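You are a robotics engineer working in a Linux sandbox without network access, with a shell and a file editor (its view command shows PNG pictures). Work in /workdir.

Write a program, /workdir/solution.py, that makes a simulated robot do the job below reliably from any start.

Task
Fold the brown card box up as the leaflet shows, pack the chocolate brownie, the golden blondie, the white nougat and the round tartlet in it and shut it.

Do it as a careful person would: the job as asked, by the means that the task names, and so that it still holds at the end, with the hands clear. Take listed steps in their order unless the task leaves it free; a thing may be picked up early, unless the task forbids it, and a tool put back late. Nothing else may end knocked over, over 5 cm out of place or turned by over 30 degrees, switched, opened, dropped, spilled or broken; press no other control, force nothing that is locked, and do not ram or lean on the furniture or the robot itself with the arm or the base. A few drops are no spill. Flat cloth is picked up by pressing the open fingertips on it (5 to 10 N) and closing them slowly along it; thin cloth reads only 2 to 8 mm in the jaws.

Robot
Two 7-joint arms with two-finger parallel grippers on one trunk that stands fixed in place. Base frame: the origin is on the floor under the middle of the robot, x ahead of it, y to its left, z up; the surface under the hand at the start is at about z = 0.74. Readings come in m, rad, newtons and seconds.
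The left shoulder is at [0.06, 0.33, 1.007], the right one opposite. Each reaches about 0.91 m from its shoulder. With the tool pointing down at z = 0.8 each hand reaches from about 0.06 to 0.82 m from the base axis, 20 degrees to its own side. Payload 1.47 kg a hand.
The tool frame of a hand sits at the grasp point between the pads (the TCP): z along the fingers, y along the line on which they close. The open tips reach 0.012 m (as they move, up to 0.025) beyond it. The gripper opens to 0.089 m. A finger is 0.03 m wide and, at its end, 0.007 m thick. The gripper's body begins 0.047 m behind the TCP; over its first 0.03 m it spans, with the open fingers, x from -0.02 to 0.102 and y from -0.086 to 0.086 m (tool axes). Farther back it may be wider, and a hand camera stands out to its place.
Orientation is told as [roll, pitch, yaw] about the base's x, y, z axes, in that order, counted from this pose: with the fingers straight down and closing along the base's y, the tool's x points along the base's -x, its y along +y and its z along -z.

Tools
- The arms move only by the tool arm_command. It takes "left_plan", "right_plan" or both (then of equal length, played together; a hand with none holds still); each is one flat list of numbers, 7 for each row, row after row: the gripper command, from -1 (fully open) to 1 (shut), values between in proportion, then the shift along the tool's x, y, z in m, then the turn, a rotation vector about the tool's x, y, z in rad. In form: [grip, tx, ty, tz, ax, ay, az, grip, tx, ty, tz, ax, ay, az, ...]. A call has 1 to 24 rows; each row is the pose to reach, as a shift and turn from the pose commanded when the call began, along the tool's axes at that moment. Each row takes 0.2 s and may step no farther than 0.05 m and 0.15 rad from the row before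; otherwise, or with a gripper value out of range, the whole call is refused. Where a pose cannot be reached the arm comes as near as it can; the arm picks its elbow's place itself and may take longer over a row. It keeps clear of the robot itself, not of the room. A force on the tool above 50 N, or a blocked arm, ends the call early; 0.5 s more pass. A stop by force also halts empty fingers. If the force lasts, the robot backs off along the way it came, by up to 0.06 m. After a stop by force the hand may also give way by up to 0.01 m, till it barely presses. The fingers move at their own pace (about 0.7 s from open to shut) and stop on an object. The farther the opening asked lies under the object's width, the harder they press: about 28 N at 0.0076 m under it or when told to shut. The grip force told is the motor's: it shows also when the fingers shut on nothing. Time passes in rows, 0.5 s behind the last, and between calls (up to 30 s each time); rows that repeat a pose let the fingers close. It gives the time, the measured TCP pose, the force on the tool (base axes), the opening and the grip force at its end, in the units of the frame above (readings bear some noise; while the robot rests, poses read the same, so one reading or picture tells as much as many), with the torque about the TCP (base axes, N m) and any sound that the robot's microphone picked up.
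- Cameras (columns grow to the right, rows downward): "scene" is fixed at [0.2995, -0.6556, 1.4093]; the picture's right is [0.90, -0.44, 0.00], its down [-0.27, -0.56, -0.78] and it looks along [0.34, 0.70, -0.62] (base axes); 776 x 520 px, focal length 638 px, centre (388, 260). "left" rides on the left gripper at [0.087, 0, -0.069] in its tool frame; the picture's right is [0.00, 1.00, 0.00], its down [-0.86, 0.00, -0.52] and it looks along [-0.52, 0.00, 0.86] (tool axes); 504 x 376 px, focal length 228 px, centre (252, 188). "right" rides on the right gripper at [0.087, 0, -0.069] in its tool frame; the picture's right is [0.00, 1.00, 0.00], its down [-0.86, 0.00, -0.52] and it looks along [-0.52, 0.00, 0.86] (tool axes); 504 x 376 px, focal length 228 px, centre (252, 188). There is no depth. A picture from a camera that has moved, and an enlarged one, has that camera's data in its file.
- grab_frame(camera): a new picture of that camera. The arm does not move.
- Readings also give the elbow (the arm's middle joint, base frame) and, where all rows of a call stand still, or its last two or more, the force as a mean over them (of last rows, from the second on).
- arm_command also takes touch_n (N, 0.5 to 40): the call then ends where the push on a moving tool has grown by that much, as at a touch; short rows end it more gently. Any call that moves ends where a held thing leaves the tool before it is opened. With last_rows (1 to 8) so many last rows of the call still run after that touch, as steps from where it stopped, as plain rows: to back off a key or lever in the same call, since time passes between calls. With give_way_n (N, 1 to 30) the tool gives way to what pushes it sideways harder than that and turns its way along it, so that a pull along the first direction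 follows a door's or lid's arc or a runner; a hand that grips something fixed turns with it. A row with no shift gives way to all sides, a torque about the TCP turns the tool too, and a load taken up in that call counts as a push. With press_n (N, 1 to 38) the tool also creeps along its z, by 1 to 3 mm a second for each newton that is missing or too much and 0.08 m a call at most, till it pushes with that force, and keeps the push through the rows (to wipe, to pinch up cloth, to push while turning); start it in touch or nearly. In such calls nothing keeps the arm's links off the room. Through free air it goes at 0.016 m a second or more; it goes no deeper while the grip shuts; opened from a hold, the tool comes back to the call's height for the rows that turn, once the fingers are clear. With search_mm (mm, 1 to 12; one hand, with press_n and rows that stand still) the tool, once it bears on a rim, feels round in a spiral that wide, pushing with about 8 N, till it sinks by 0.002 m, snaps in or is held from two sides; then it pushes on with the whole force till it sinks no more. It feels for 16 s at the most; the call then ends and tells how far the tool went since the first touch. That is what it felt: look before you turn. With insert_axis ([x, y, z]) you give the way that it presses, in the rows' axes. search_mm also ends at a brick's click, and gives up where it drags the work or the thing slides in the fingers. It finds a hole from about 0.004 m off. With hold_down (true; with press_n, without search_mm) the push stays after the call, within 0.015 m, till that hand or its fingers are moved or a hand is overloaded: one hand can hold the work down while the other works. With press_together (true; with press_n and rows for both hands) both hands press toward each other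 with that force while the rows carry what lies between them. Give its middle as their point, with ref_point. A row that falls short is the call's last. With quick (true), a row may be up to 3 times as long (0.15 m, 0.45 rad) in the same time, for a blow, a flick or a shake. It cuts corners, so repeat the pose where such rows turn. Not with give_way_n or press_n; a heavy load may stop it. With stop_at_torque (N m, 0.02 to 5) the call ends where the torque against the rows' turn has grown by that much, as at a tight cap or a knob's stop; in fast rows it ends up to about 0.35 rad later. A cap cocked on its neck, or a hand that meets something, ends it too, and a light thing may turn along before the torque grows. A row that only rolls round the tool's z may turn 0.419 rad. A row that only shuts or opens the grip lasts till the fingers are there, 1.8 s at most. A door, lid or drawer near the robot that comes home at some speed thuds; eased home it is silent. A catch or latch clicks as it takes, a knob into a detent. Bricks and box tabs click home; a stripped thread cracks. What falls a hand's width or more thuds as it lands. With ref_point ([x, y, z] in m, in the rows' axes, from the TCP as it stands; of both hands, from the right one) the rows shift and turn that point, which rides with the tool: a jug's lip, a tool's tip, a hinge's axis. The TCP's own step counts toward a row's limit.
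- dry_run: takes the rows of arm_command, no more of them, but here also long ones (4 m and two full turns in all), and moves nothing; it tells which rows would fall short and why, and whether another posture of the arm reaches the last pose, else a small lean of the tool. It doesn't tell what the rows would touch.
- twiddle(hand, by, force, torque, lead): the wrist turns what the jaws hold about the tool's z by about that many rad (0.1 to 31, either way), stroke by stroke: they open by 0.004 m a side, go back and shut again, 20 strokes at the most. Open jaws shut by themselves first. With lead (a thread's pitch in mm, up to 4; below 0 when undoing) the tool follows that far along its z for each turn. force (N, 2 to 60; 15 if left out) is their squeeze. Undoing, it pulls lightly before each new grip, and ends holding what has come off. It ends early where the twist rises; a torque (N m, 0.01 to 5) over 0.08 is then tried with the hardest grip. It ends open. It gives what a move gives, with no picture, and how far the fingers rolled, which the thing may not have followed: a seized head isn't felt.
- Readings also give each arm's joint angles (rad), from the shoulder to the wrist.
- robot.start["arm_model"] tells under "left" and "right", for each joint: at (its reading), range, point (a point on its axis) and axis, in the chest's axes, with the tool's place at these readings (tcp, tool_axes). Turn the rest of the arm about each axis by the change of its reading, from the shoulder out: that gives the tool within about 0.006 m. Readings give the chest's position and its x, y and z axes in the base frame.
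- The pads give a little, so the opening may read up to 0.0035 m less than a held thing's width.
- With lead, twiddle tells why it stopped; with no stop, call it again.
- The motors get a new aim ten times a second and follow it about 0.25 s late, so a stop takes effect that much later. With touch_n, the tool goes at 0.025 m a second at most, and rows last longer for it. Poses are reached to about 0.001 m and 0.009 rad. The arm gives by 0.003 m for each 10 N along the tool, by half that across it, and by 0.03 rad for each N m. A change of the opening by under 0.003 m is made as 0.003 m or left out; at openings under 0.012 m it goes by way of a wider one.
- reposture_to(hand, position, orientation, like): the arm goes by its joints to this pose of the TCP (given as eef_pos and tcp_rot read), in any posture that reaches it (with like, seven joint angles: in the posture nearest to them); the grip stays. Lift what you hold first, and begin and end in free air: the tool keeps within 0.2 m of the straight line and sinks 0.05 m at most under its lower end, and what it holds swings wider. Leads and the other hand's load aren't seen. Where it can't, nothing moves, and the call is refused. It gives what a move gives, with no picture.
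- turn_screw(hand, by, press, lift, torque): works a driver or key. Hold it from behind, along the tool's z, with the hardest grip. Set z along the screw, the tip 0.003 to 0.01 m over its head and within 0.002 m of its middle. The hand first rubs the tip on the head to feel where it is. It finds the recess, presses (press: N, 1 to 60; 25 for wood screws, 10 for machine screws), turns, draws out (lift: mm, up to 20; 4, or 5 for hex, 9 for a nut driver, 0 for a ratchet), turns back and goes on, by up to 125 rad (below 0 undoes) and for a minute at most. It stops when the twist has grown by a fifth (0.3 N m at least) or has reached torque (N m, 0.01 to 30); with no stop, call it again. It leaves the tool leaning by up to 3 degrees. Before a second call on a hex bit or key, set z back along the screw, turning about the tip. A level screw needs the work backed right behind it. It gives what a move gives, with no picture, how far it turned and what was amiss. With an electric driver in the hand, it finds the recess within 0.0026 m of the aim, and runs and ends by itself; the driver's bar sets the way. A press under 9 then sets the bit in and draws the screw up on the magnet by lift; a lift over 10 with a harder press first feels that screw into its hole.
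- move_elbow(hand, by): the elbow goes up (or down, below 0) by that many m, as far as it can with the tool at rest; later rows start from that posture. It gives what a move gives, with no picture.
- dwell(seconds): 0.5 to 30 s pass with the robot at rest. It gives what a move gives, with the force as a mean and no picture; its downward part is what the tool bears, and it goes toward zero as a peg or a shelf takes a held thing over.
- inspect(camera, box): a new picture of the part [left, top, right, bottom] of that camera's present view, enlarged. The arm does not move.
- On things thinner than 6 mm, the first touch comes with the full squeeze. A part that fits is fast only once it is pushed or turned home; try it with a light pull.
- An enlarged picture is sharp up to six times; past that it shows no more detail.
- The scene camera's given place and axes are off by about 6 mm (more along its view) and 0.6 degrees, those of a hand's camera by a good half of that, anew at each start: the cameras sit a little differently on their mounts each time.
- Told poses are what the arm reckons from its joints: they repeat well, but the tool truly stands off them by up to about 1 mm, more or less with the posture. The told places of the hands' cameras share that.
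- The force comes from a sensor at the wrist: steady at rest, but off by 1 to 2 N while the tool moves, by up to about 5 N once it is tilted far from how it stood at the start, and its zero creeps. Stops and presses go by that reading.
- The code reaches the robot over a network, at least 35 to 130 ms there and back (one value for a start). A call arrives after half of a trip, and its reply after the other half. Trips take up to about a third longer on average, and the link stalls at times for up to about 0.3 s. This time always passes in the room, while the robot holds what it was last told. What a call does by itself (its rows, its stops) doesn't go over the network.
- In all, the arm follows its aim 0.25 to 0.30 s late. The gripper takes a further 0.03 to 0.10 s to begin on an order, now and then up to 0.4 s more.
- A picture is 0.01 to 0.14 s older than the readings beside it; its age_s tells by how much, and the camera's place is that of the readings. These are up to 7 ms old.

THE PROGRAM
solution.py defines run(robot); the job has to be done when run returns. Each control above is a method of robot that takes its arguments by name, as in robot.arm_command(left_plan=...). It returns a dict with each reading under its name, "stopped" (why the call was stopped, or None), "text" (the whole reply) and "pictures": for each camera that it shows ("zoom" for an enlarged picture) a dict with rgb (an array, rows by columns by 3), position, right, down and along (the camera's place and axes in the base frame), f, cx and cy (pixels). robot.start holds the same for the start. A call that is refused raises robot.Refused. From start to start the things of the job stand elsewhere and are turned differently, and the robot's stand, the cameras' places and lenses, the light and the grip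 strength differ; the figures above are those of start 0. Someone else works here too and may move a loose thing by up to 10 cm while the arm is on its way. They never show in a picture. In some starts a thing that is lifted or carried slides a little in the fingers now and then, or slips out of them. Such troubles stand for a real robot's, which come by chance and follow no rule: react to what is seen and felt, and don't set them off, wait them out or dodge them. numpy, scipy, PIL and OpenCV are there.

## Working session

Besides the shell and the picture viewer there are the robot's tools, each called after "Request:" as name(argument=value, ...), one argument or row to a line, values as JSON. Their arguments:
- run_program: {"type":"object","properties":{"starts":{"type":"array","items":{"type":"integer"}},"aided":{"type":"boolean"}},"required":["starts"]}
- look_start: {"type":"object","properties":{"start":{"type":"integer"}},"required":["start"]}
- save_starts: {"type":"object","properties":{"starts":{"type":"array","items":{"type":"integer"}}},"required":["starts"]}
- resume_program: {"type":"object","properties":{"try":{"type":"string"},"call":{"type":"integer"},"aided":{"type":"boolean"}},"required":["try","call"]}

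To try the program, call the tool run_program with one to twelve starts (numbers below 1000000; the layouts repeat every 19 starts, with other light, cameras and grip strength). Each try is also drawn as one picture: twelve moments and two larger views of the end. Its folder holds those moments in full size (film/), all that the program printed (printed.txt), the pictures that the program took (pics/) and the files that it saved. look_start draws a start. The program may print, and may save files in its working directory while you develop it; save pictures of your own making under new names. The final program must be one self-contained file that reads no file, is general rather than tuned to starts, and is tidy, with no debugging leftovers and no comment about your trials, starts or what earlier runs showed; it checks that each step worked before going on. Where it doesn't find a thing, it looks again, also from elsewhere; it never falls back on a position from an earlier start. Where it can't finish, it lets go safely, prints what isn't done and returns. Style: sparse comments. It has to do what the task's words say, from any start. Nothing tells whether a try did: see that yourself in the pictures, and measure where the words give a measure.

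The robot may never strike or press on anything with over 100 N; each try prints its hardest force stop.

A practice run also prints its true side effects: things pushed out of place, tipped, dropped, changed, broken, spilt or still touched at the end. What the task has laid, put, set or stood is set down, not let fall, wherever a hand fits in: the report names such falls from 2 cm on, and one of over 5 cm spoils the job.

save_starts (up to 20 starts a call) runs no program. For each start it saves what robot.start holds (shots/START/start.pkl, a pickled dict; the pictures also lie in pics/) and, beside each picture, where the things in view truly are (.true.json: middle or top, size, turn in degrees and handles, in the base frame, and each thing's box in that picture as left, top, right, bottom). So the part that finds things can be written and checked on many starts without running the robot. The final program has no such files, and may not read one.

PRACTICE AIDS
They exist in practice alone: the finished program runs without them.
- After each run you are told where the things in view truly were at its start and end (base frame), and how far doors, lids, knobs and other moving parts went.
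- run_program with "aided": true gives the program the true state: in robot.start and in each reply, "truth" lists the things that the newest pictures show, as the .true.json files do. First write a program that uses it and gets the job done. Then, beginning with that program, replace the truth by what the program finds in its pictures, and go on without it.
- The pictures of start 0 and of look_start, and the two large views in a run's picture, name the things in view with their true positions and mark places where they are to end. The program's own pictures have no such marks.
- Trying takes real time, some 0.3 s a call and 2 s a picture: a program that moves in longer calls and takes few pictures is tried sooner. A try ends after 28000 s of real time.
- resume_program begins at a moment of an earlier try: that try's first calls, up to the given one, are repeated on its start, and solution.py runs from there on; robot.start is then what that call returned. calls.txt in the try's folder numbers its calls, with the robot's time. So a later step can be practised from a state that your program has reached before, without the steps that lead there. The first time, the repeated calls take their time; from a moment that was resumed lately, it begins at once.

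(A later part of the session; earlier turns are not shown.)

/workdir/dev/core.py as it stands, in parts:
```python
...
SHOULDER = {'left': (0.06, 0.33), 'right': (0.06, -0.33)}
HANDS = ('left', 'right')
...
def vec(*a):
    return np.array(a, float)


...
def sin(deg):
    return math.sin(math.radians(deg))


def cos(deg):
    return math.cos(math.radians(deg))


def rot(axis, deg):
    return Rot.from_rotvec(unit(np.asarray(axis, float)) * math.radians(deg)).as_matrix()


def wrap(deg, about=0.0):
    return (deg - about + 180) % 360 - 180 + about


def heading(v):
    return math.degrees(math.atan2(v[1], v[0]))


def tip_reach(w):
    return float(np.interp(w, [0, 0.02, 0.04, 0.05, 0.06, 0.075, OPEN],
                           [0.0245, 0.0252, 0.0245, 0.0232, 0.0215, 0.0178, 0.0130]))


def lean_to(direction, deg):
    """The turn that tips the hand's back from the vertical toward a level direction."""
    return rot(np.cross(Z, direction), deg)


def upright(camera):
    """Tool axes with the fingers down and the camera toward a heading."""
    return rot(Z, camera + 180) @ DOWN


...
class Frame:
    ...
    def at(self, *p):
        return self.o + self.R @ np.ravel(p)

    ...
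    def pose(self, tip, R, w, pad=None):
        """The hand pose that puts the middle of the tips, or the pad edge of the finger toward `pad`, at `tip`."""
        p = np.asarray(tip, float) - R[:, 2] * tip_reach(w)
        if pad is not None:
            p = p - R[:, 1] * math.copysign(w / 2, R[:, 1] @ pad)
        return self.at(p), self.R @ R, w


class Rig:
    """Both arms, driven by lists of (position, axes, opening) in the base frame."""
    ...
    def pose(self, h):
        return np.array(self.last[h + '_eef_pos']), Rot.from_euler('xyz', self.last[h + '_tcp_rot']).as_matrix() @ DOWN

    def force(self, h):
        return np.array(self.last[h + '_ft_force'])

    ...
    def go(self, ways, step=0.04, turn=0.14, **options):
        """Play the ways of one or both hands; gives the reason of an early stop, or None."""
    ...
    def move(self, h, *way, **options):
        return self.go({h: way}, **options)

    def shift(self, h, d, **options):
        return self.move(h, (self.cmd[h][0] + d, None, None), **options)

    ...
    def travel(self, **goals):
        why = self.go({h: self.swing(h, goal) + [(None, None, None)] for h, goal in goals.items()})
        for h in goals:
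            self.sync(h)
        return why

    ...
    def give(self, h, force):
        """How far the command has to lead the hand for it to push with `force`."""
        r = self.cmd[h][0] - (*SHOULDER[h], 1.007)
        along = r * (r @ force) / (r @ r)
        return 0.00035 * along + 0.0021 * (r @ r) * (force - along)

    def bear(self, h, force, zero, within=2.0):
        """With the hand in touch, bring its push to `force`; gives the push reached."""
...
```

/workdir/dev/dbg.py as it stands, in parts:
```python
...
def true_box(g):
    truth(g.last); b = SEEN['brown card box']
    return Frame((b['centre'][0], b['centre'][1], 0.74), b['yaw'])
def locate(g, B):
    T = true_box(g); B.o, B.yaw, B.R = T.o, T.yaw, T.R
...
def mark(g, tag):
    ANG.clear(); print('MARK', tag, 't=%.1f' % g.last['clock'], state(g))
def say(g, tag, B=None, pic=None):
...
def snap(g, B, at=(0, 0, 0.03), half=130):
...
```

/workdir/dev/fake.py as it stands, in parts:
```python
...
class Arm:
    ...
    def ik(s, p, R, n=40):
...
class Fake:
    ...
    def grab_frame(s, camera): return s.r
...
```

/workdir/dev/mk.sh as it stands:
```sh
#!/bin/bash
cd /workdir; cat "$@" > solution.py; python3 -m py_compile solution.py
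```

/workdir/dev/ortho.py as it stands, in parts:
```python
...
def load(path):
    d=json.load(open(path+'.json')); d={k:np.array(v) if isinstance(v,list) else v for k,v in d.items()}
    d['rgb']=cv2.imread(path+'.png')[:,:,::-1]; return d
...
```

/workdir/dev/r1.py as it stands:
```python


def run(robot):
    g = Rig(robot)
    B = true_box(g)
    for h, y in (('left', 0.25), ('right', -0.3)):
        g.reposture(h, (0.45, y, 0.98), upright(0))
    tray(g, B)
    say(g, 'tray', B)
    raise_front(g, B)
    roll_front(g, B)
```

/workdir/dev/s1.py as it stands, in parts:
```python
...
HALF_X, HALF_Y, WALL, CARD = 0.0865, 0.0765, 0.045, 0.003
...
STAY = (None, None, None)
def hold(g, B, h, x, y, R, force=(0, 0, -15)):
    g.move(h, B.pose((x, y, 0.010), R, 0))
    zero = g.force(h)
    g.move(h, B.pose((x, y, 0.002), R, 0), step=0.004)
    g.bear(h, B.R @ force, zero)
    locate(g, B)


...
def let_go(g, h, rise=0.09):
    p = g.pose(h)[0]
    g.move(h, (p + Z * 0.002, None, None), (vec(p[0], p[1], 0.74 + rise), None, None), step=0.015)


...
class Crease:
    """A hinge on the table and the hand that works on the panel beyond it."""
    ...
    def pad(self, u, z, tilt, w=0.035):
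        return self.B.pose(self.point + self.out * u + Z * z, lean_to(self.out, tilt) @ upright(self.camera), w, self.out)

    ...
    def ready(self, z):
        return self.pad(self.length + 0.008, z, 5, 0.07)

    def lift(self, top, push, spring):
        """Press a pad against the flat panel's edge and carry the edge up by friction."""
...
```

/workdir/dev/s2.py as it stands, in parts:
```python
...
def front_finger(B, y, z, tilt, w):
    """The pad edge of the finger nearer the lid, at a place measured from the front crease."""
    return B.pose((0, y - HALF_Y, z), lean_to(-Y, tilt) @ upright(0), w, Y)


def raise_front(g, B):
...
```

```bash
cd /workdir && cat > dev/r4.py <<'EOF'


def run(robot):
    g = Rig(robot)
    B = true_box(g)
    robot.grab_frame(camera='scene')
    raise_front(g, B)
    h = 'left'
    g.move(h, front_finger(B, 0.040, 0.054, 15, 0.003), STAY, STAY, front_finger(B, 0.039, 0.053, -3, 0.003))
    g.move(h, *[front_finger(B, 0.038, 0.052, -6, w) for w in np.linspace(0.01, 0.066, 8)], STAY)
    g.move(h, front_finger(B, 0.038, 0.05, 25, 0.066), front_finger(B, 0.037, 0.048, 30, 0.044), step=0.003); say(g, 'straddle', B)
    let_go(g, 'right'); mark(g, 'straddle')
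    for y, z in ((0.036, 0.040), (0.034, 0.033), (0.030, 0.026), (0.023, 0.022), (0.014, 0.021), (0.007, 0.021)):
        out = min(0.024, z + 0.0)
        d = vec(y + 0.002, z - out)
        for _ in range(2):
            if not g.move(h, front_finger(B, y, z, heading(d), np.linalg.norm(d)), STAY, step=0.006): break
        say(g, y, B)
    g.move(h, (None, None, 0.0), STAY, STAY); say(g, 'tight', B)
    for i in range(5):
        g.shift(h, -0.004 * Z, step=0.002); say(g, 'down', B)
    snap(g, B, (0, -0.06, 0.04), 100)
    g.move(h, (None, None, 0.035), STAY, STAY)
    g.shift(h, Z * 0.1); say(g, 'free', B)
    snap(g, B, (0, -0.06, 0.04), 100)
EOF
dev/mk.sh dev/core.py dev/dbg.py dev/s1.py dev/s2.py dev/r4.py
```

```text
(no output)
```

Request:
resume_program(
  try="runs/027_start0",
  call=73,
  aided=true,
)

```text
start 0: the program ran to its end; ended at 244 s after 44 calls; force stops 0; side effects: none; picture: runs/033_start0/film.png
truly, at the start (base frame, m): brown card box middle [0.552, -0.172, 0.741], turned -98.0 degrees; chocolate brownie middle [0.665, 0.176, 0.76], turned 151.0 degrees; brown card box inside top [0.553, -0.172, 0.743], turned -98.0 degrees; golden blondie middle [0.589, 0.224, 0.76], turned 141.0 degrees; white nougat middle [0.617, 0.1, 0.76], turned 144.0 degrees; round tartlet middle [0.541, 0.148, 0.76], turned 147.0 degrees; square board middle [0.603, 0.162, 0.745], turned 147.0 degrees; brown card box inner wall middle [0.403, -0.151, 0.741], turned to 0.0 degrees (shut 90.0, open 0.0); brown card box wall top middle [0.428, -0.154, 0.741], turned to -0.0 degrees (shut 90.0, open 0.0); brown card box left front ear middle [0.466, -0.05, 0.741], turned to -0.0 degrees (shut 90.0, open 0.0); brown card box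 front wall middle [0.453, -0.158, 0.741], turned to -0.0 degrees (shut 90.0, open 0.0); brown card box right front ear middle [0.436, -0.266, 0.741], turned to -0.0 degrees (shut 90.0, open 0.0); brown card box left side middle [0.567, -0.063, 0.741], turned to 0.0 degrees (shut 90.0, open 0.0); brown card box right side middle [0.537, -0.28, 0.741], turned to 0.0 degrees (shut 90.0, open 0.0); brown card box left back ear middle [0.664, -0.077, 0.741], turned to 0.0 degrees (shut 90.0, open 0.0); brown card box back wall middle [0.65, -0.185, 0.741], turned to -0.0 degrees (shut 90.0, open 0.0)
truly, at the end (base frame, m): brown card box middle [0.548, -0.169, 0.742], turned -98.0 degrees; brown card box inside top [0.549, -0.169, 0.743], turned -98.0 degrees; round tartlet middle [0.541, 0.148, 0.76], turned 147.0 degrees; brown card box inner wall middle [0.464, -0.158, 0.793], turned to 72.3 degrees (shut 90.0, open 0.0); brown card box right back ear middle [0.61, -0.243, 0.767], turned to 93.9 degrees (shut 90.0, open 0.0); brown card box wall top middle [0.444, -0.155, 0.781], turned to 30.7 degrees (shut 90.0, open 0.0); brown card box back wall middle [0.646, -0.182, 0.742], turned to 0.0 degrees (shut 90.0, open 0.0); brown card box left back ear middle [0.626, -0.114, 0.767], turned to 95.5 degrees (shut 90.0, open 0.0); brown card box front wall middle [0.458, -0.157, 0.759], turned to 52.3 degrees (shut 90.0, open 0.0); brown card box right front ear middle [0.465, -0.22, 0.768], turned to 87.2 degrees (shut 90.0, open 0.0); brown card box left front ear middle [0.482, -0.098, 0.768], turned to 87.4 degrees (shut 90.0, open 0.0); brown card box right side middle [0.536, -0.258, 0.764], turned to 81.9 degrees (shut 90.0, open 0.0); brown card box left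 side middle [0.559, -0.08, 0.764], turned to 81.8 degrees (shut 90.0, open 0.0); brown card box lid middle [0.739, -0.195, 0.742], turned to -0.0 degrees (shut 90.0, open 0.0); brown card box right lid wing middle [0.729, -0.293, 0.742], turned to 0.0 degrees (shut 90.0, open 0.0); brown card box left lid wing middle [0.755, -0.097, 0.742], turned to 0.0 degrees (shut 90.0, open 0.0)
truly, parts that move: brown card box inner wall turns from 90 (shut) to 0 (open) degrees: 0 at the start, 0 to 125.8 on the way, 72.3 at the end; brown card box wall top turns from 90 (shut) to 0 (open) degrees: -0 at the start, -0 to 59.8 on the way, 30.7 at the end; brown card box left front ear turns from 90 (shut) to 0 (open) degrees: -0 at the start, -0 to 109.3 on the way, 87.4 at the end; brown card box front wall turns from 90 (shut) to 0 (open) degrees: -0 at the start, -0.1 to 94.4 on the way, 52.3 at the end; brown card box right front ear turns from 90 (shut) to 0 (open) degrees: -0 at the start, -0 to 108.1 on the way, 87.2 at the end; brown card box left side turns from 90 (shut) to 0 (open) degrees: 0 at the start, 0 to 87.7 on the way, 81.8 at the end; brown card box right side turns from 90 (shut) to 0 (open) degrees: 0 at the start, 0 to 87.7 on the way, 81.9 at the end; brown card box left back ear turns from 90 (shut) to 0 (open) degrees: 0 at the start, 0 to 95.8 on the way, 95.5 at the end
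pre: lbe=96 lfe=88 ls=76 rbe=94 rfe=87 rs=76 box[0.551, -0.171, 0.741] -98.0 0 |l F[  0 -17   4] e[  4 -14  -2] w73 
lift: iw=57 wt=8 box[0.552, -0.171, 0.741] -98.0 0 |l F[ -2 -11  14] e[ 4 -6  6] w73 
under: iw=25 wt=0 
under: fw=2 iw=29 |l F[ 0 -2  0] e[ 0 -1  1] w40 
up: fw=83 iw=44 wt=8 box[0.551, -0.171, 0.741] -98.0 0 |l F[ 1 -1  3] e[0 0 2] w30 
over: fw=94 iw=65 lfe=109 rfe=108 wt=15 |l F[-1 -2  6] e[-1  0  4] w26 
straddle: fw=90 iw=84 lfe=91 ls=79 rfe=90 rs=79 wt=10 |l F[0 1 3] e[0 1 2] w45 
MARK straddle t=223.9 fw=90 iw=85 lbe=96 lfe=91 ls=79 rbe=94 rfe=91 rs=79 wt=10
0.036: iw=91 box[0.552, -0.171, 0.741] -98.0 0 |l F[-1  1  7] e[0 2 6] w41 
0.034: iw=97 |l F[-2 -1 12] e[0 2 9] w38 
0.03: iw=104 ls=81 rs=81 |l F[-3  0 15] e[ 0  3 11] w35 
0.023: iw=112 wt=13 |l F[-4 -2 17] e[ 0  4 12] w30 
0.014: iw=116 ls=83 rs=83 wt=15 |l F[-4  2 17] e[ 0  6 13] w26 
0.007: iw=120 wt=18 box[0.552, -0.171, 0.742] -97.0 0 |l F[-1  4 16] e[ 0  6 13] w21 
tight: iw=122 ls=85 rs=85 wt=22 |l F[-2  2 16] e[ 0  5 12] w19 
down: iw=126 wt=32 |l F[-4 -1 17] e[ 0  4 13] w16 
down: ls=87 rs=87 wt=42 
down: iw=122 wt=57 box[0.552, -0.171, 0.741] -97.0 0 |l F[-3 -3 18] e[ 2  1 13] w9 
down: iw=120 wt=59 box[0.552, -0.171, 0.742] -97.0 0 
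down:  box[0.552, -0.171, 0.741] -97.0 0 
   MOVED in go 38 ['left'] [0.545, -0.17, 0.742] -97.0
   MOVED in go 39 ['left'] [0.548, -0.169, 0.742] -98.0
free: fw=52 iw=72 lfe=87 ls=82 rfe=87 rs=82 wt=31 box[0.548, -0.169, 0.742] -98.0 0
```

```bash
cd /workdir
cat > dev/s2.py <<'EOF'


FLAP = 0.0965


def front_finger(B, y, z, tilt, w):
    """The pad edge of the left hand's finger nearer the lid, at a place measured from the front crease."""
    return B.pose((-0.035, y - HALF_Y, z), lean_to(-Y, tilt) @ lean_to(-X, 8) @ upright(180), w, Y)


def raise_front(g, B):
    h = 'left'
    edge = Crease(g, B, h, vec(0, -HALF_Y - 0.048, 0), -Y, FLAP - 0.048, 180)
    R = lean_to(X + Y * 0.5, 22) @ upright(0)
    g.travel(left=edge.ready(0.08))
    g.travel(right=B.pose((0.005, 0.045, 0.09), R, 0))
    hold(g, B, 'right', 0.005, 0.045, R, (0, -6, -32))
    edge.lift(55, 18, 4.4)
    c = Crease(g, B, h, vec(-0.035, -HALF_Y, 0), -Y, FLAP, 180)
    g.move(h, c.pad(FLAP + 0.014, 0.005, 25, 0.04)); say(g, 'under', B)
    g.move(h, c.pad(0.080, 0.009, 25, 0.04), step=0.006)
    g.move(h, *[c.pad(0.076 * cos(a), 0.076 * sin(a), 25, 0.03) for a in range(15, 105, 8)], step=0.012); say(g, 'up', B)
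    g.move(h, *[c.pad(-0.003 + 0.034 * cos(a), 0.053 + 0.034 * sin(a), 25, 0.025) for a in (135, 150, 165, 180)], step=0.006); say(g, 'over', B)


def roll_front(g, B):
    h = 'left'
    g.move(h, front_finger(B, 0.040, 0.056, 15, 0.003), STAY, STAY, front_finger(B, 0.039, 0.055, -3, 0.003))
    g.move(h, *[front_finger(B, 0.038, 0.054, -6, w) for w in np.linspace(0.01, 0.066, 8)], STAY)
    g.move(h, front_finger(B, 0.038, 0.052, 25, 0.066), front_finger(B, 0.037, 0.050, 30, 0.044), step=0.003); say(g, 'straddle', B)
    let_go(g, 'right')
    for y, z in ((0.036, 0.042), (0.034, 0.035), (0.030, 0.028), (0.023, 0.022), (0.014, 0.018), (0.007, 0.014), (0.0, 0.01)):
        d = vec(y + 0.002, max(0, z - 0.026))
        for _ in range(2):
            if not g.move(h, front_finger(B, y, z, heading(d), np.linalg.norm(d)), STAY, step=0.006): break
        say(g, y, B)
    locate(g, B)
    R = lean_to(X, 15) @ upright(0)
    g.travel(right=B.pose((0.045, 0.004 - HALF_Y, 0.09), R, 0))
    g.move('right', B.pose((0.045, 0.004 - HALF_Y, 0.056), R, 0)); mark(g, 'ready')
    for i in range(9):
        g.shift('right', -0.003 * Z + g.give('right', -4 * Z) * (1, 1, 0), step=0.002); say(g, 'press', B); print(g.force('right'))
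        if g.force('right')[2] > 38: break
    snap(g, B, (0, -0.06, 0.04), 100)
    let_go(g, 'right', 0.12)
    g.move(h, (None, None, 0.035), STAY, STAY)
    g.shift(h, Z * 0.1); say(g, 'free', B)
    snap(g, B, (0, -0.06, 0.04), 100)
EOF
dev/mk.sh dev/core.py dev/dbg.py dev/s1.py dev/s2.py dev/r1.py; python3 dev/fake.py 0;  dev/mk.sh dev/core.py dev/dbg.py dev/s1.py dev/s2.py dev/r3.py
```

```text
MARK ready t=157.3  box[0.552, -0.172, 0.741] -98.0 0
[0. 0. 0.]
[0. 0. 0.]
[0. 0. 0.]
[0. 0. 0.]
[0. 0. 0.]
[0. 0. 0.]
[0. 0. 0.]
[0. 0. 0.]
[0. 0. 0.]
time 169 calls 91
```

Request:
resume_program(
  try="runs/027_start0",
  call=73,
  aided=true,
)

```text
start 0: the program ran to its end; ended at 246 s after 51 calls; force stops 0; side effects: none; picture: runs/034_start0/film.png
truly, at the start (base frame, m): brown card box middle [0.552, -0.172, 0.741], turned -98.0 degrees; chocolate brownie middle [0.665, 0.176, 0.76], turned 151.0 degrees; brown card box inside top [0.553, -0.172, 0.743], turned -98.0 degrees; golden blondie middle [0.589, 0.224, 0.76], turned 141.0 degrees; white nougat middle [0.617, 0.1, 0.76], turned 144.0 degrees; round tartlet middle [0.541, 0.148, 0.76], turned 147.0 degrees; square board middle [0.603, 0.162, 0.745], turned 147.0 degrees; brown card box inner wall middle [0.403, -0.151, 0.741], turned to 0.0 degrees (shut 90.0, open 0.0); brown card box wall top middle [0.428, -0.154, 0.741], turned to -0.0 degrees (shut 90.0, open 0.0); brown card box left front ear middle [0.466, -0.05, 0.741], turned to -0.0 degrees (shut 90.0, open 0.0); brown card box front wall middle [0.453, -0.158, 0.741], turned to -0.0 degrees (shut 90.0, open 0.0); brown card box right front ear middle [0.436, -0.266, 0.741], turned to -0.0 degrees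 (shut 90.0, open 0.0); brown card box left side middle [0.567, -0.063, 0.741], turned to 0.0 degrees (shut 90.0, open 0.0); brown card box right side middle [0.537, -0.28, 0.741], turned to 0.0 degrees (shut 90.0, open 0.0); brown card box left back ear middle [0.664, -0.077, 0.741], turned to 0.0 degrees (shut 90.0, open 0.0); brown card box back wall middle [0.65, -0.185, 0.741], turned to -0.0 degrees (shut 90.0, open 0.0)
truly, at the end (base frame, m): brown card box middle [0.549, -0.171, 0.742], turned -98.0 degrees; chocolate brownie middle [0.665, 0.176, 0.76], turned 151.0 degrees; brown card box inside top [0.55, -0.171, 0.743], turned -98.0 degrees; white nougat middle [0.617, 0.1, 0.76], turned 144.0 degrees; brown card box wall top middle [0.476, -0.161, 0.787], turned to 78.9 degrees (shut 90.0, open 0.0); brown card box right front ear middle [0.468, -0.219, 0.765], turned to 89.6 degrees (shut 90.0, open 0.0); brown card box inner wall middle [0.48, -0.162, 0.766], turned to 100.0 degrees (shut 90.0, open 0.0); brown card box front wall middle [0.473, -0.161, 0.764], turned to 89.5 degrees (shut 90.0, open 0.0); brown card box left front ear middle [0.484, -0.103, 0.765], turned to 89.6 degrees (shut 90.0, open 0.0); brown card box right side middle [0.537, -0.257, 0.764], turned to 88.8 degrees (shut 90.0, open 0.0); brown card box left side middle [0.56, -0.085, 0.764], turned to 88.8 degrees (shut 90.0, open 0.0); brown card box right back ear middle [0.611, -0.241, 0.764], turned to 94.2 degrees (shut 90.0, open 0.0); brown card box left back ear middle [0.627, -0.119, 0.764], turned to 95.7 degrees (shut 90.0, open 0.0); brown card box back wall middle [0.647, -0.184, 0.741], turned to -0.0 degrees (shut 90.0, open 0.0); brown card box lid middle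 [0.74, -0.196, 0.741], turned to 0.0 degrees (shut 90.0, open 0.0); brown card box right lid wing middle [0.73, -0.295, 0.742], turned to 0.0 degrees (shut 90.0, open 0.0)
truly, parts that move: brown card box inner wall turns from 90 (shut) to 0 (open) degrees: 0 at the start, 0 to 123.7 on the way, 100 at the end; brown card box wall top turns from 90 (shut) to 0 (open) degrees: -0 at the start, -0 to 80.7 on the way, 78.9 at the end; brown card box left front ear turns from 90 (shut) to 0 (open) degrees: -0 at the start, -0 to 110 on the way, 89.6 at the end; brown card box front wall turns from 90 (shut) to 0 (open) degrees: -0 at the start, -0.1 to 94.5 on the way, 89.5 at the end; brown card box right front ear turns from 90 (shut) to 0 (open) degrees: -0 at the start, -0 to 108.4 on the way, 89.6 at the end; brown card box left side turns from 90 (shut) to 0 (open) degrees: 0 at the start, 0 to 88.8 on the way, 88.8 at the end; brown card box right side turns from 90 (shut) to 0 (open) degrees: 0 at the start, 0 to 88.8 on the way, 88.8 at the end; brown card box left back ear turns from 90 (shut) to 0 (open) degrees: 0 at the start, 0 to 95.8 on the way, 95.7 at the end
pre: lbe=96 lfe=88 ls=76 rbe=94 rfe=87 rs=76 box[0.551, -0.171, 0.741] -98.0 0 |l F[  0 -18   3] e[  5 -15  -3] w74 
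lift: iw=57 wt=8 box[0.552, -0.172, 0.741] -98.0 0 |l F[ -1 -10  13] e[ 5 -6  6] w73 
under: iw=25 wt=0 LIMl[ 1.4  0.5 -0.4  2.2 -0.5  0.3  2.9] 
up: fw=83 iw=44 wt=8 box[0.551, -0.172, 0.741] -98.0 0 |l F[ 1 -1  3] e[ 1 -1  1] w30 
over: fw=94 iw=66 lfe=110 rfe=108 wt=15 |l F[-2 -3  6] e[0 0 4] w25 
straddle: fw=89 iw=86 lfe=90 ls=78 rfe=90 rs=78 wt=10 |l F[0 0 4] e[ 0 -1  2] w44 
0.036: fw=91 iw=92 rfe=91 box[0.552, -0.172, 0.741] -98.0 0 |l F[0 1 8] e[0 2 5] w41 
0.034: iw=98 ls=80 rs=80 box[0.553, -0.172, 0.741] -98.0 0 |l F[-1  1 11] e[1 3 8] w38 
0.03: iw=105 |l F[-2  0 15] e[ 0  4 11] w36 
0.023: iw=112 ls=83 rs=83 wt=13 |l F[-3 -1 19] e[ 1  4 13] w31 
0.014: iw=116 rfe=90 wt=16 
0.007: iw=118 ls=85 rs=85 wt=26 |l F[-2  4 19] e[ 1  8 16] w23 
   MOVED in go 34 ['left'] [0.55, -0.171, 0.742] -97.0
0.0: iw=124 ls=87 rs=87 wt=49 box[0.55, -0.171, 0.742] -97.0 1 |l F[ 0  2 12] e[1 3 9] w12 
MARK ready t=232.5 fw=91 iw=120 lbe=96 lfe=90 ls=88 rbe=94 rfe=90 rs=88 wt=59 box[0.549, -0.172, 0.742] -97.0 0
press:  |l F[-1  0 12] e[2 2 8] w9 |r F[1 0 2] e[0 0 1] w0 
[-0.1 -0.5  1.6]
press:  |l F[-1  0 12] e[2 2 8] w9 |r F[ 1 -3  8] e[0 1 4] w0 
[-2.7 -1.1  8.5]
press:  box[0.549, -0.172, 0.741] -97.0 0 |l F[-1  0 11] e[2 2 8] w9 |r F[ 3 -5 15] e[0 1 7] w0 
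[-5.  -2.1 15.2]
press:  |l F[ 0  1 11] e[2 2 8] w9 |r F[ 3 -7 19] e[ 0  2 10] w0 
[-7.  -2.4 19.5]
press: iw=115 wt=64 |l F[ 0  2 10] e[2 2 7] w9 
[-8.5 -1.2 24.8]
press: iw=108 wt=72 box[0.549, -0.171, 0.741] -97.0 0 |l F[1 3 8] e[1 2 6] w10 
[-9.6 -2.  30.2]
   SOUND: heard: click, click
press: iw=101 wt=80 box[0.55, -0.171, 0.741] -97.0 0 |l F[2 4 7] e[1 2 6] w10 
[-10.5  -2.9  34.7]
press:  |l F[2 4 7] e[1 2 6] w10 
[-12.9  -2.9  39.7]
free:  box[0.549, -0.171, 0.742] -98.0 0
```

```bash
cd /workdir
tail -4 runs/034_start0/calls.txt; python3 - <<'EOF'
import cv2,numpy as np
ims=[cv2.resize(cv2.imread(f'/workdir/shots/{i}/pics/000_scene.png'),(388,260),interpolation=cv2.INTER_AREA) for i in range(19)]
for i,im in enumerate(ims): cv2.putText(im,str(i),(4,18),0,0.7,(0,0,255),2)
ims.append(np.zeros_like(ims[0]))
cv2.imwrite('/workdir/view/o.png',np.vstack([np.hstack(ims[i:i+5]) for i in range(0,20,5)]))
EOF
```

```text
121 242.6 s arm_command
122 244.8 s arm_command
123 246.0 s arm_command
124 246.1 s inspect
```

View /workdir/view/o.png

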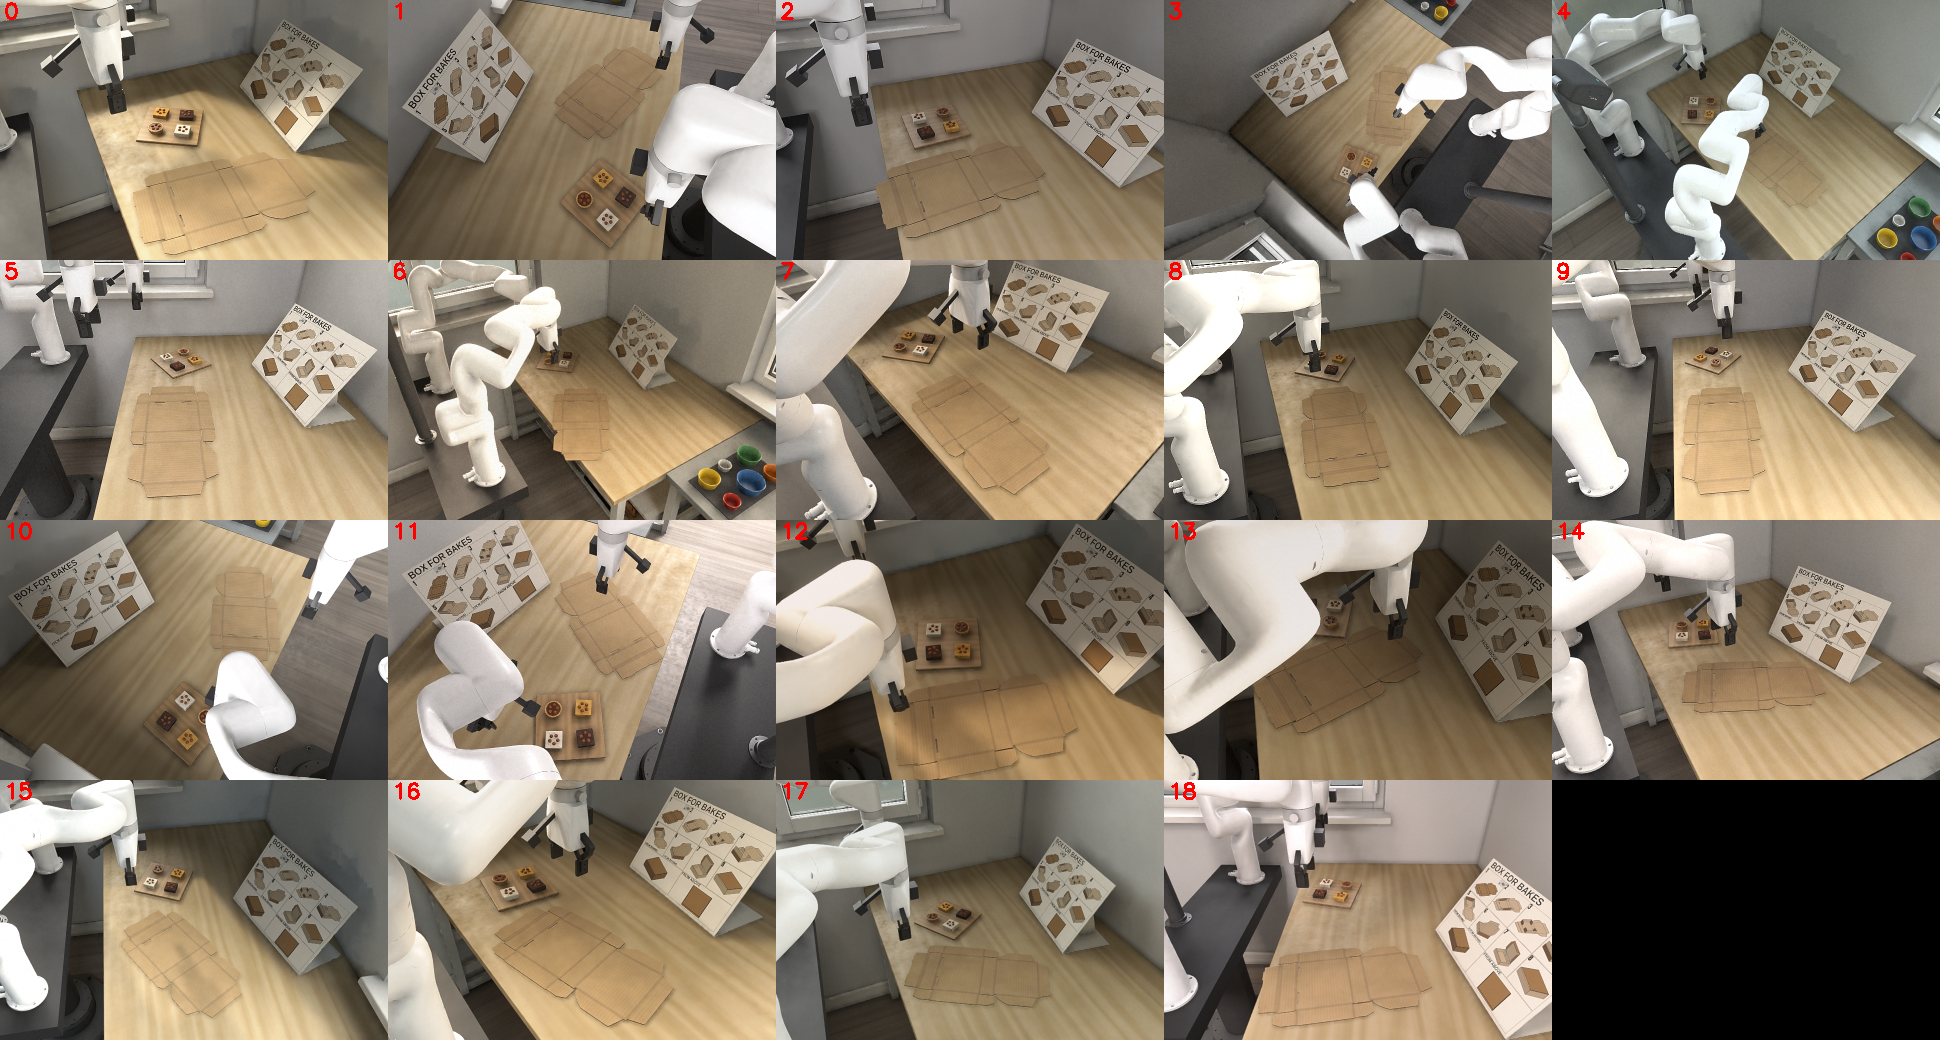

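```bash
cd /workdir && cat > dev/s0.py <<'EOF'


LID_SPOTS = [(0, 0.285), (-0.1, 0.2), (0.1, 0.2), (-0.06, 0.14), (0.06, 0.14), (-0.06, 0.245), (0.06, 0.245)]
FLAT_SPOTS = LID_SPOTS + [(x, y) for x in (-0.11, 0, 0.11) for y in (-0.055, 0.055)] + [(-0.06, -0.15), (0.06, -0.15)]
TRAY_SPOTS = LID_SPOTS + [(0, 0)]


def reaching(h, p, roll=0.0):
    """Tool axes for a fingertip at p: leaning toward the shoulder as far as the reach needs."""
    d = np.asarray(p[:2]) - SHOULDER[h]
    tilt = float(np.interp(np.linalg.norm(d), [0.55, 0.8], [0, 27]))
    side = Y if h == 'left' else -Y
    return lean_to(vec(*-d, 0), tilt) @ lean_to(side, 8) @ upright(heading(d) + roll)


def between(A, B, t, about=(0, 0, 0)):
    yaw = A.yaw + (B.yaw - A.yaw) * t
    return Frame(A.at(about) * (1 - t) + B.at(about) * t - rot(Z, yaw) @ about, yaw)


def pick_spots(frames, spots, edge):
    best = None
    for a in spots:
        for b in spots:
            P, Q = (np.array([F.at(*s, 0)[:2] for F in frames]) for s in (a, b))
            far = [np.linalg.norm(p - SHOULDER[h], axis=1) for h, p in zip(HANDS, (P, Q))]
            apart, beside = math.dist(a, b), (P - Q)[:, 1].min()
            if apart < 0.16 or beside < 0 or np.max(far) > 0.8 or np.min(far) < 0.32 or min(P[:, 0].min(), Q[:, 0].min()) < edge + 0.03:
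                continue
            score = min(apart, 0.3) + min(beside, 0.15) - 2 * max(0, np.max(far) - 0.7)
            if best is None or score > best[0]:
                best = score, a, b
    return best and best[1:]


def drag(g, B, goal, spots, edge, about):
    """Slide the blank with a fingertip of each hand pressed on it, as far toward `goal` as one stroke goes."""
    for share in (1, 0.7, 0.5, 0.35, 0.2):
        pair = abs(goal.yaw - B.yaw) * share < 100 and pick_spots([between(B, goal, t, about) for t in np.linspace(0, share, 6)], spots, edge)
        if pair:
            break
    else:
        return False
    print('drag', share, pair)
    turn = (goal.yaw - B.yaw) * share
    def pose(h, s, t, z):
        p = between(B, goal, t * share, about).at(*s, z)
        R = reaching(h, p, turn * (t - 0.5) * 0.5)
        return p - R[:, 2] * tip_reach(0), R, 0
    spot = dict(zip(HANDS, pair))
    g.travel(**{h: pose(h, s, 0, 0.1) for h, s in spot.items()})
    g.go({h: [pose(h, s, 0, 0.014)] for h, s in spot.items()})
    zero = {h: g.force(h) for h in HANDS}
    g.go({h: [pose(h, s, 0, 0.003)] for h, s in spot.items()}, step=0.004)
    for h in HANDS:
        g.bear(h, -8 * Z, zero[h])
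    say(g, 'press')
    lead = {h: g.cmd[h][0] - pose(h, s, 0, 0)[0] for h, s in spot.items()}
    n = max(3, math.ceil(max(abs(turn) / 4, np.linalg.norm(goal.at(about) - B.at(about)) * share / 0.012)))
    g.go({h: [(p + lead[h], R, w) for p, R, w in (pose(h, s, t, 0) for t in np.arange(1, n + 1) / n)] for h, s in spot.items()})
    say(g, 'dragged'); E = between(B, goal, share, about); print('   wanted', E.o, E.yaw)
    g.go({h: [(g.pose(h)[0] + Z * 0.004, None, None), (g.pose(h)[0] + Z * 0.1, None, None)] for h in HANDS})
    return True


def bring(g, B, middle, yaw, spots, edge, about):
    for _ in range(6):
        goal = Frame(vec(*middle, 0.74) - rot(Z, yaw) @ about, yaw)
        if abs(yaw - B.yaw) < 5 and np.linalg.norm(goal.at(about) - B.at(about)) < 0.015:
            return True
        was = B.yaw
        if not drag(g, B, goal, spots, edge, about):
            return False
        locate(g, B)
        B.yaw = wrap(B.yaw, (was + yaw) / 2)
EOF
cat > dev/r5.py <<'EOF'


def run(robot):
    g = Rig(robot)
    g.last = {**g.last, 'truth': robot.grab_frame(camera='scene')['truth']}
    B = true_box(g)
    about = vec(0, 0.11, 0)
    print(bring(g, B, (0.57, -0.21), -190, TRAY_SPOTS, 0.35, about))
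    print(bring(g, B, (0.58, -0.17), -275, TRAY_SPOTS, 0.35, about))
    mark(g, 'turned')
EOF
dev/mk.sh dev/core.py dev/dbg.py dev/s0.py dev/s1.py dev/s2.py dev/r5.py
```

```text
(no output)
```

Request:
resume_program(
  try="runs/034_start0",
  call=123,
  aided=true,
)

```text
start 0: the program ran to its end; ended at 368 s after 66 calls; force stops 0; side effects: none; picture: runs/035_start0/film.png
truly, at the start (base frame, m): brown card box middle [0.552, -0.172, 0.741], turned -98.0 degrees; chocolate brownie middle [0.665, 0.176, 0.76], turned 151.0 degrees; brown card box inside top [0.553, -0.172, 0.743], turned -98.0 degrees; golden blondie middle [0.589, 0.224, 0.76], turned 141.0 degrees; white nougat middle [0.617, 0.1, 0.76], turned 144.0 degrees; round tartlet middle [0.541, 0.148, 0.76], turned 147.0 degrees; square board middle [0.603, 0.162, 0.745], turned 147.0 degrees; brown card box inner wall middle [0.403, -0.151, 0.741], turned to 0.0 degrees (shut 90.0, open 0.0); brown card box wall top middle [0.428, -0.154, 0.741], turned to -0.0 degrees (shut 90.0, open 0.0); brown card box left front ear middle [0.466, -0.05, 0.741], turned to -0.0 degrees (shut 90.0, open 0.0); brown card box front wall middle [0.453, -0.158, 0.741], turned to -0.0 degrees (shut 90.0, open 0.0); brown card box right front ear middle [0.436, -0.266, 0.741], turned to -0.0 degrees (shut 90.0, open 0.0); brown card box left side middle [0.567, -0.063, 0.741], turned to 0.0 degrees (shut 90.0, open 0.0); brown card box right side middle [0.537, -0.28, 0.741], turned to 0.0 degrees (shut 90.0, open 0.0); brown card box left back ear middle [0.664, -0.077, 0.741], turned to 0.0 degrees (shut 90.0, open 0.0); brown card box back wall middle [0.65, -0.185, 0.741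], turned to -0.0 degrees (shut 90.0, open 0.0)
truly, at the end (base frame, m): brown card box middle [0.726, -0.108, 0.742], turned 170.0 degrees; brown card box wall top middle [0.739, -0.035, 0.787], turned to 78.9 degrees (shut 90.0, open 0.0); brown card box inner wall middle [0.738, -0.039, 0.766], turned to 100.1 degrees (shut 90.0, open 0.0); brown card box front wall middle [0.74, -0.032, 0.764], turned to 89.5 degrees (shut 90.0, open 0.0); brown card box right side middle [0.64, -0.092, 0.764], turned to 88.8 degrees (shut 90.0, open 0.0); brown card box right front ear middle [0.681, -0.025, 0.765], turned to 89.6 degrees (shut 90.0, open 0.0); brown card box left front ear middle [0.796, -0.046, 0.765], turned to 89.6 degrees (shut 90.0, open 0.0); brown card box left side middle [0.812, -0.123, 0.764], turned to 88.8 degrees (shut 90.0, open 0.0); brown card box right back ear middle [0.653, -0.167, 0.764], turned to 93.9 degrees (shut 90.0, open 0.0); brown card box right lid wing middle [0.594, -0.283, 0.742], turned to 0.0 degrees (shut 90.0, open 0.0); brown card box left back ear middle [0.774, -0.188, 0.764], turned to 95.5 degrees (shut 90.0, open 0.0); brown card box lid flap middle [0.677, -0.386, 0.742], turned to 0.1 degrees (shut 90.0, open 0.0); brown card box back wall middle [0.709, -0.205, 0.741], turned to -0.0 degrees (shut 90.0, open 0.0); brown card box lid middle [0.692, -0.298, 0.741], turned to 0.0 degrees (shut 90.0, open 0.0); brown card box left lid wing middle [0.789, -0.318, 0.742], turned to 0.0 degrees (shut 90.0, open 0.0); square board middle [0.603, 0.162, 0.745], turned 147.0 degrees
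truly, parts that move: brown card box inner wall turns from 90 (shut) to 0 (open) degrees: 0 at the start, 0 to 123.7 on the way, 100.1 at the end; brown card box wall top turns from 90 (shut) to 0 (open) degrees: -0 at the start, -0 to 80.7 on the way, 78.9 at the end; brown card box left front ear turns from 90 (shut) to 0 (open) degrees: -0 at the start, -0 to 110 on the way, 89.6 at the end; brown card box front wall turns from 90 (shut) to 0 (open) degrees: -0 at the start, -0.1 to 94.5 on the way, 89.5 at the end; brown card box right front ear turns from 90 (shut) to 0 (open) degrees: -0 at the start, -0 to 108.4 on the way, 89.6 at the end; brown card box left side turns from 90 (shut) to 0 (open) degrees: 0 at the start, 0 to 88.8 on the way, 88.8 at the end; brown card box right side turns from 90 (shut) to 0 (open) degrees: 0 at the start, 0 to 88.8 on the way, 88.8 at the end; brown card box left back ear turns from 90 (shut) to 0 (open) degrees: 0 at the start, 0 to 95.8 on the way, 95.5 at the end
 13 ['left', 'right'] [0.594, -0.101, 0.741] -118.0
dragged:  box[0.594, -0.101, 0.741] -118.0 0 |l F[-2  4 11] e[ 1 -1  6] w0 |r F[ 0 -1  2] e[0 0 0] w0 
   wanted [ 0.5891 -0.1017  0.74  ] -190.0
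drag 1 ((0, 0), (0.1, 0.2))
press:  |l F[-1  1  8] e[2 0 8] w0 |r F[ 0 -1  8] e[3 0 7] w0 
   MOVED in go 21 ['left', 'right'] [0.596, -0.098, 0.741] -121.0
dragged:  box[0.596, -0.098, 0.741] -121.0 0 |l F[-1  4 11] e[2 1 9] w0 |r F[ 1 -1  2] e[0 1 1] w0 
   wanted [ 0.5891 -0.1017  0.74  ] -190.0
drag 1 ((0, 0), (0.1, 0.2))
press:  |l F[-1  1  9] e[1 0 7] w0 |r F[ 0 -1  7] e[2 0 6] w0 
   MOVED in go 29 ['left', 'right'] [0.597, -0.097, 0.741] -124.0
dragged:  box[0.597, -0.097, 0.741] -124.0 0 |l F[-2  4 12] e[3 1 7] w0 |r F[ 0 -1  2] e[0 0 0] w0 
   wanted [ 0.5891 -0.1017  0.74  ] -190.0
drag 1 ((0, 0), (0.06, 0.245))
press:  box[0.596, -0.096, 0.741] -124.0 0 |l F[-1  0  9] e[ 1 -1  7] w0 |r F[0 0 7] e[2 0 9] w0 
   MOVED in go 36 ['left', 'right'] [0.594, -0.098, 0.741] -133.0
dragged:  box[0.594, -0.098, 0.741] -133.0 0 |l F[-3  4 11] e[2 1 7] w0 |r F[1 0 2] e[-1  0  3] w0 
   wanted [ 0.5891 -0.1017  0.74  ] -190.0
drag 1 ((0, 0), (0.06, 0.245))
press:  |l F[ 0 -1  8] e[ 0 -2  7] w0 |r F[-1  0  8] e[3 1 7] w0 
   MOVED in go 43 ['left', 'right'] [0.593, -0.099, 0.741] -142.0
dragged:  box[0.593, -0.099, 0.741] -142.0 0 |l F[-1  4 10] e[1 0 7] w0 |r F[2 0 3] e[1 0 2] w0 
   wanted [ 0.5891 -0.1017  0.74  ] -190.0
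None
drag 0.7 ((0, 0), (0, 0.285))
press:  |l F[-1  0  8] e[ 2 -1  8] w0 |r F[-1 -1  6] e[2 0 7] w0 
   MOVED in go 50 ['left', 'right'] [0.686, -0.109, 0.741] -165.0
dragged:  box[0.686, -0.109, 0.741] -165.0 0 |l F[-3  3 12] e[ 2  1 11] w0 
   wanted [ 0.6941 -0.1118  0.74  ] -235.1
drag 0.5 ((0, 0), (0, 0.285))
press:  box[0.687, -0.109, 0.741] -165.0 0 |l F[-1  0  8] e[ 1 -1  6] w0 |r F[-1  0  7] e[ 2 -1  7] w0 
   MOVED in go 57 ['left', 'right'] [0.715, -0.107, 0.741] -180.0
dragged:  box[0.715, -0.107, 0.741] -180.0 0 |l F[-3  3 10] e[1 0 7] w0 |r F[ 1 -2  3] e[-1 -1  1] w0 
   wanted [ 0.7179 -0.1084  0.74  ] -220.0
drag 0.35 ((0, 0), (0, 0.285))
press:  |l F[-1  0  8] e[ 2 -1  9] w0 |r F[-1  1  7] e[2 0 7] w0 
   MOVED in go 64 ['left', 'right'] [0.726, -0.108, 0.741] 170.0
dragged:  box[0.726, -0.108, 0.741] 170.0 0 |l F[-3  2 10] e[ 2 -1 10] w0 |r F[ 1 -1  2] e[ 0 -1  2] w0 
   wanted [ 0.7283 -0.1079  0.74  ] -212.6
False
MARK turned t=367.5 fw=90 iw=100 lbe=96 lfe=90 ls=89 rbe=94 rfe=90 rs=89 wt=79 box[0.726, -0.108, 0.742] 170.0 0
```

```bash
cd /workdir
cat > dev/scan.py <<'EOF'
import sys; sys.path.insert(0,'/workdir/dev')
from fake import *
import importlib.util
spec = importlib.util.spec_from_file_location('core', '/workdir/dev/core.py'); m = importlib.util.module_from_spec(spec); spec.loader.exec_module(m)
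r = Fake(0)
def ok(h, tip, out, cam):
    a = r.arm[h]; worst = 9
    a.q = np.array([-0.5, 0.5, 0.8, 1.6, -0.4, 1.3, 0.0]); a.ik(np.array([.45, .25 if h=='left' else -.3, .98]), m.upright(0), 100)
    o = np.array([m.cos(out), m.sin(out), 0]); sh = m.heading(np.array(tip) - m.SHOULDER[h]); cam = m.wrap(cam, sh)
    p0 = np.array([.45, .25 if h=='left' else -.3, .98])
    for t in np.linspace(0, 1, 8):
        a.ik(p0 + (np.array([*tip, .85]) - p0) * t, m.upright(cam * t), 15)
    for lean, u, z in ((5, 0.008-0.035, 0), (5, -0.025-0.035, 0), (25, 0.012-0.018, 0.012), (20, -0.065-0.018, 0.02)):
        R = m.lean_to(o, lean) @ m.upright(cam); p = np.array([*tip, .74 + z]) + o * u - R[:, 2] * 0.023
        if a.ik(p, R, 40) > 0.001: return '.'
        worst = min(worst, np.minimum(a.q - a.rng[:, 0], a.rng[:, 1] - a.q).min())
    return 'o' if worst < 0.15 else '#'
xs = np.arange(0.26, 0.80, 0.03)
for h, out, cam in eval(sys.argv[1]):
    print(h, 'out', out, 'cam', cam, 'x', xs[0], '..', xs[-1].round(2), 'step .03')
    for y in eval(sys.argv[2]): print('  y %5.2f' % y, ''.join(ok(h, (x, y), out, cam) for x in xs))
EOF
python3 dev/scan.py "[('right',180,90),('right',180,-90),('left',180,-90),('right',0,90),('right',0,-90),('right',-90,0),('right',-140,-50)]" "(-0.22,-0.3,-0.42)"; python3 -c "
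import pickle;print(pickle.load(open('/workdir/shots/0/start.pkl','rb'))['arm_model']['right']['range'])"
```

```text
right out 180 cam 90 x 0.26 .. 0.8 step .03
  y -0.22 o.oo#############..
  y -0.30 ....o############..
  y -0.42 ...o.############..
right out 180 cam -90 x 0.26 .. 0.8 step .03
  y -0.22 oo###############..
  y -0.30 .oo##############..
  y -0.42 .o#oo############..
left out 180 cam -90 x 0.26 .. 0.8 step .03
  y -0.22 ########...........
  y -0.30 #####..............
  y -0.42 ...................
right out 0 cam 90 x 0.26 .. 0.8 step .03
  y -0.22 oo############.....
  y -0.30 ..o###########.....
  y -0.42 .oo###########.....
right out 0 cam -90 x 0.26 .. 0.8 step .03
  y -0.22 o#############.....
  y -0.30 .oo###########.....
  y -0.42 oo############.....
right out -90 cam 0 x 0.26 .. 0.8 step .03
  y -0.22 o#################.
  y -0.30 o#################.
  y -0.42 oo###############..
right out -140 cam -50 x 0.26 .. 0.8 step .03
  y -0.22 .o###############..
  y -0.30 ..o##############..
  y -0.42 oo###############..
[[-3.05433, 3.05433], [-2.02458, 2.05949], [-3.05433, 3.05433], [-0.05236, 3.15905], [-3.05433, 3.05433], [-1.65806, 3.10669], [-3.05433, 3.05433]]
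```

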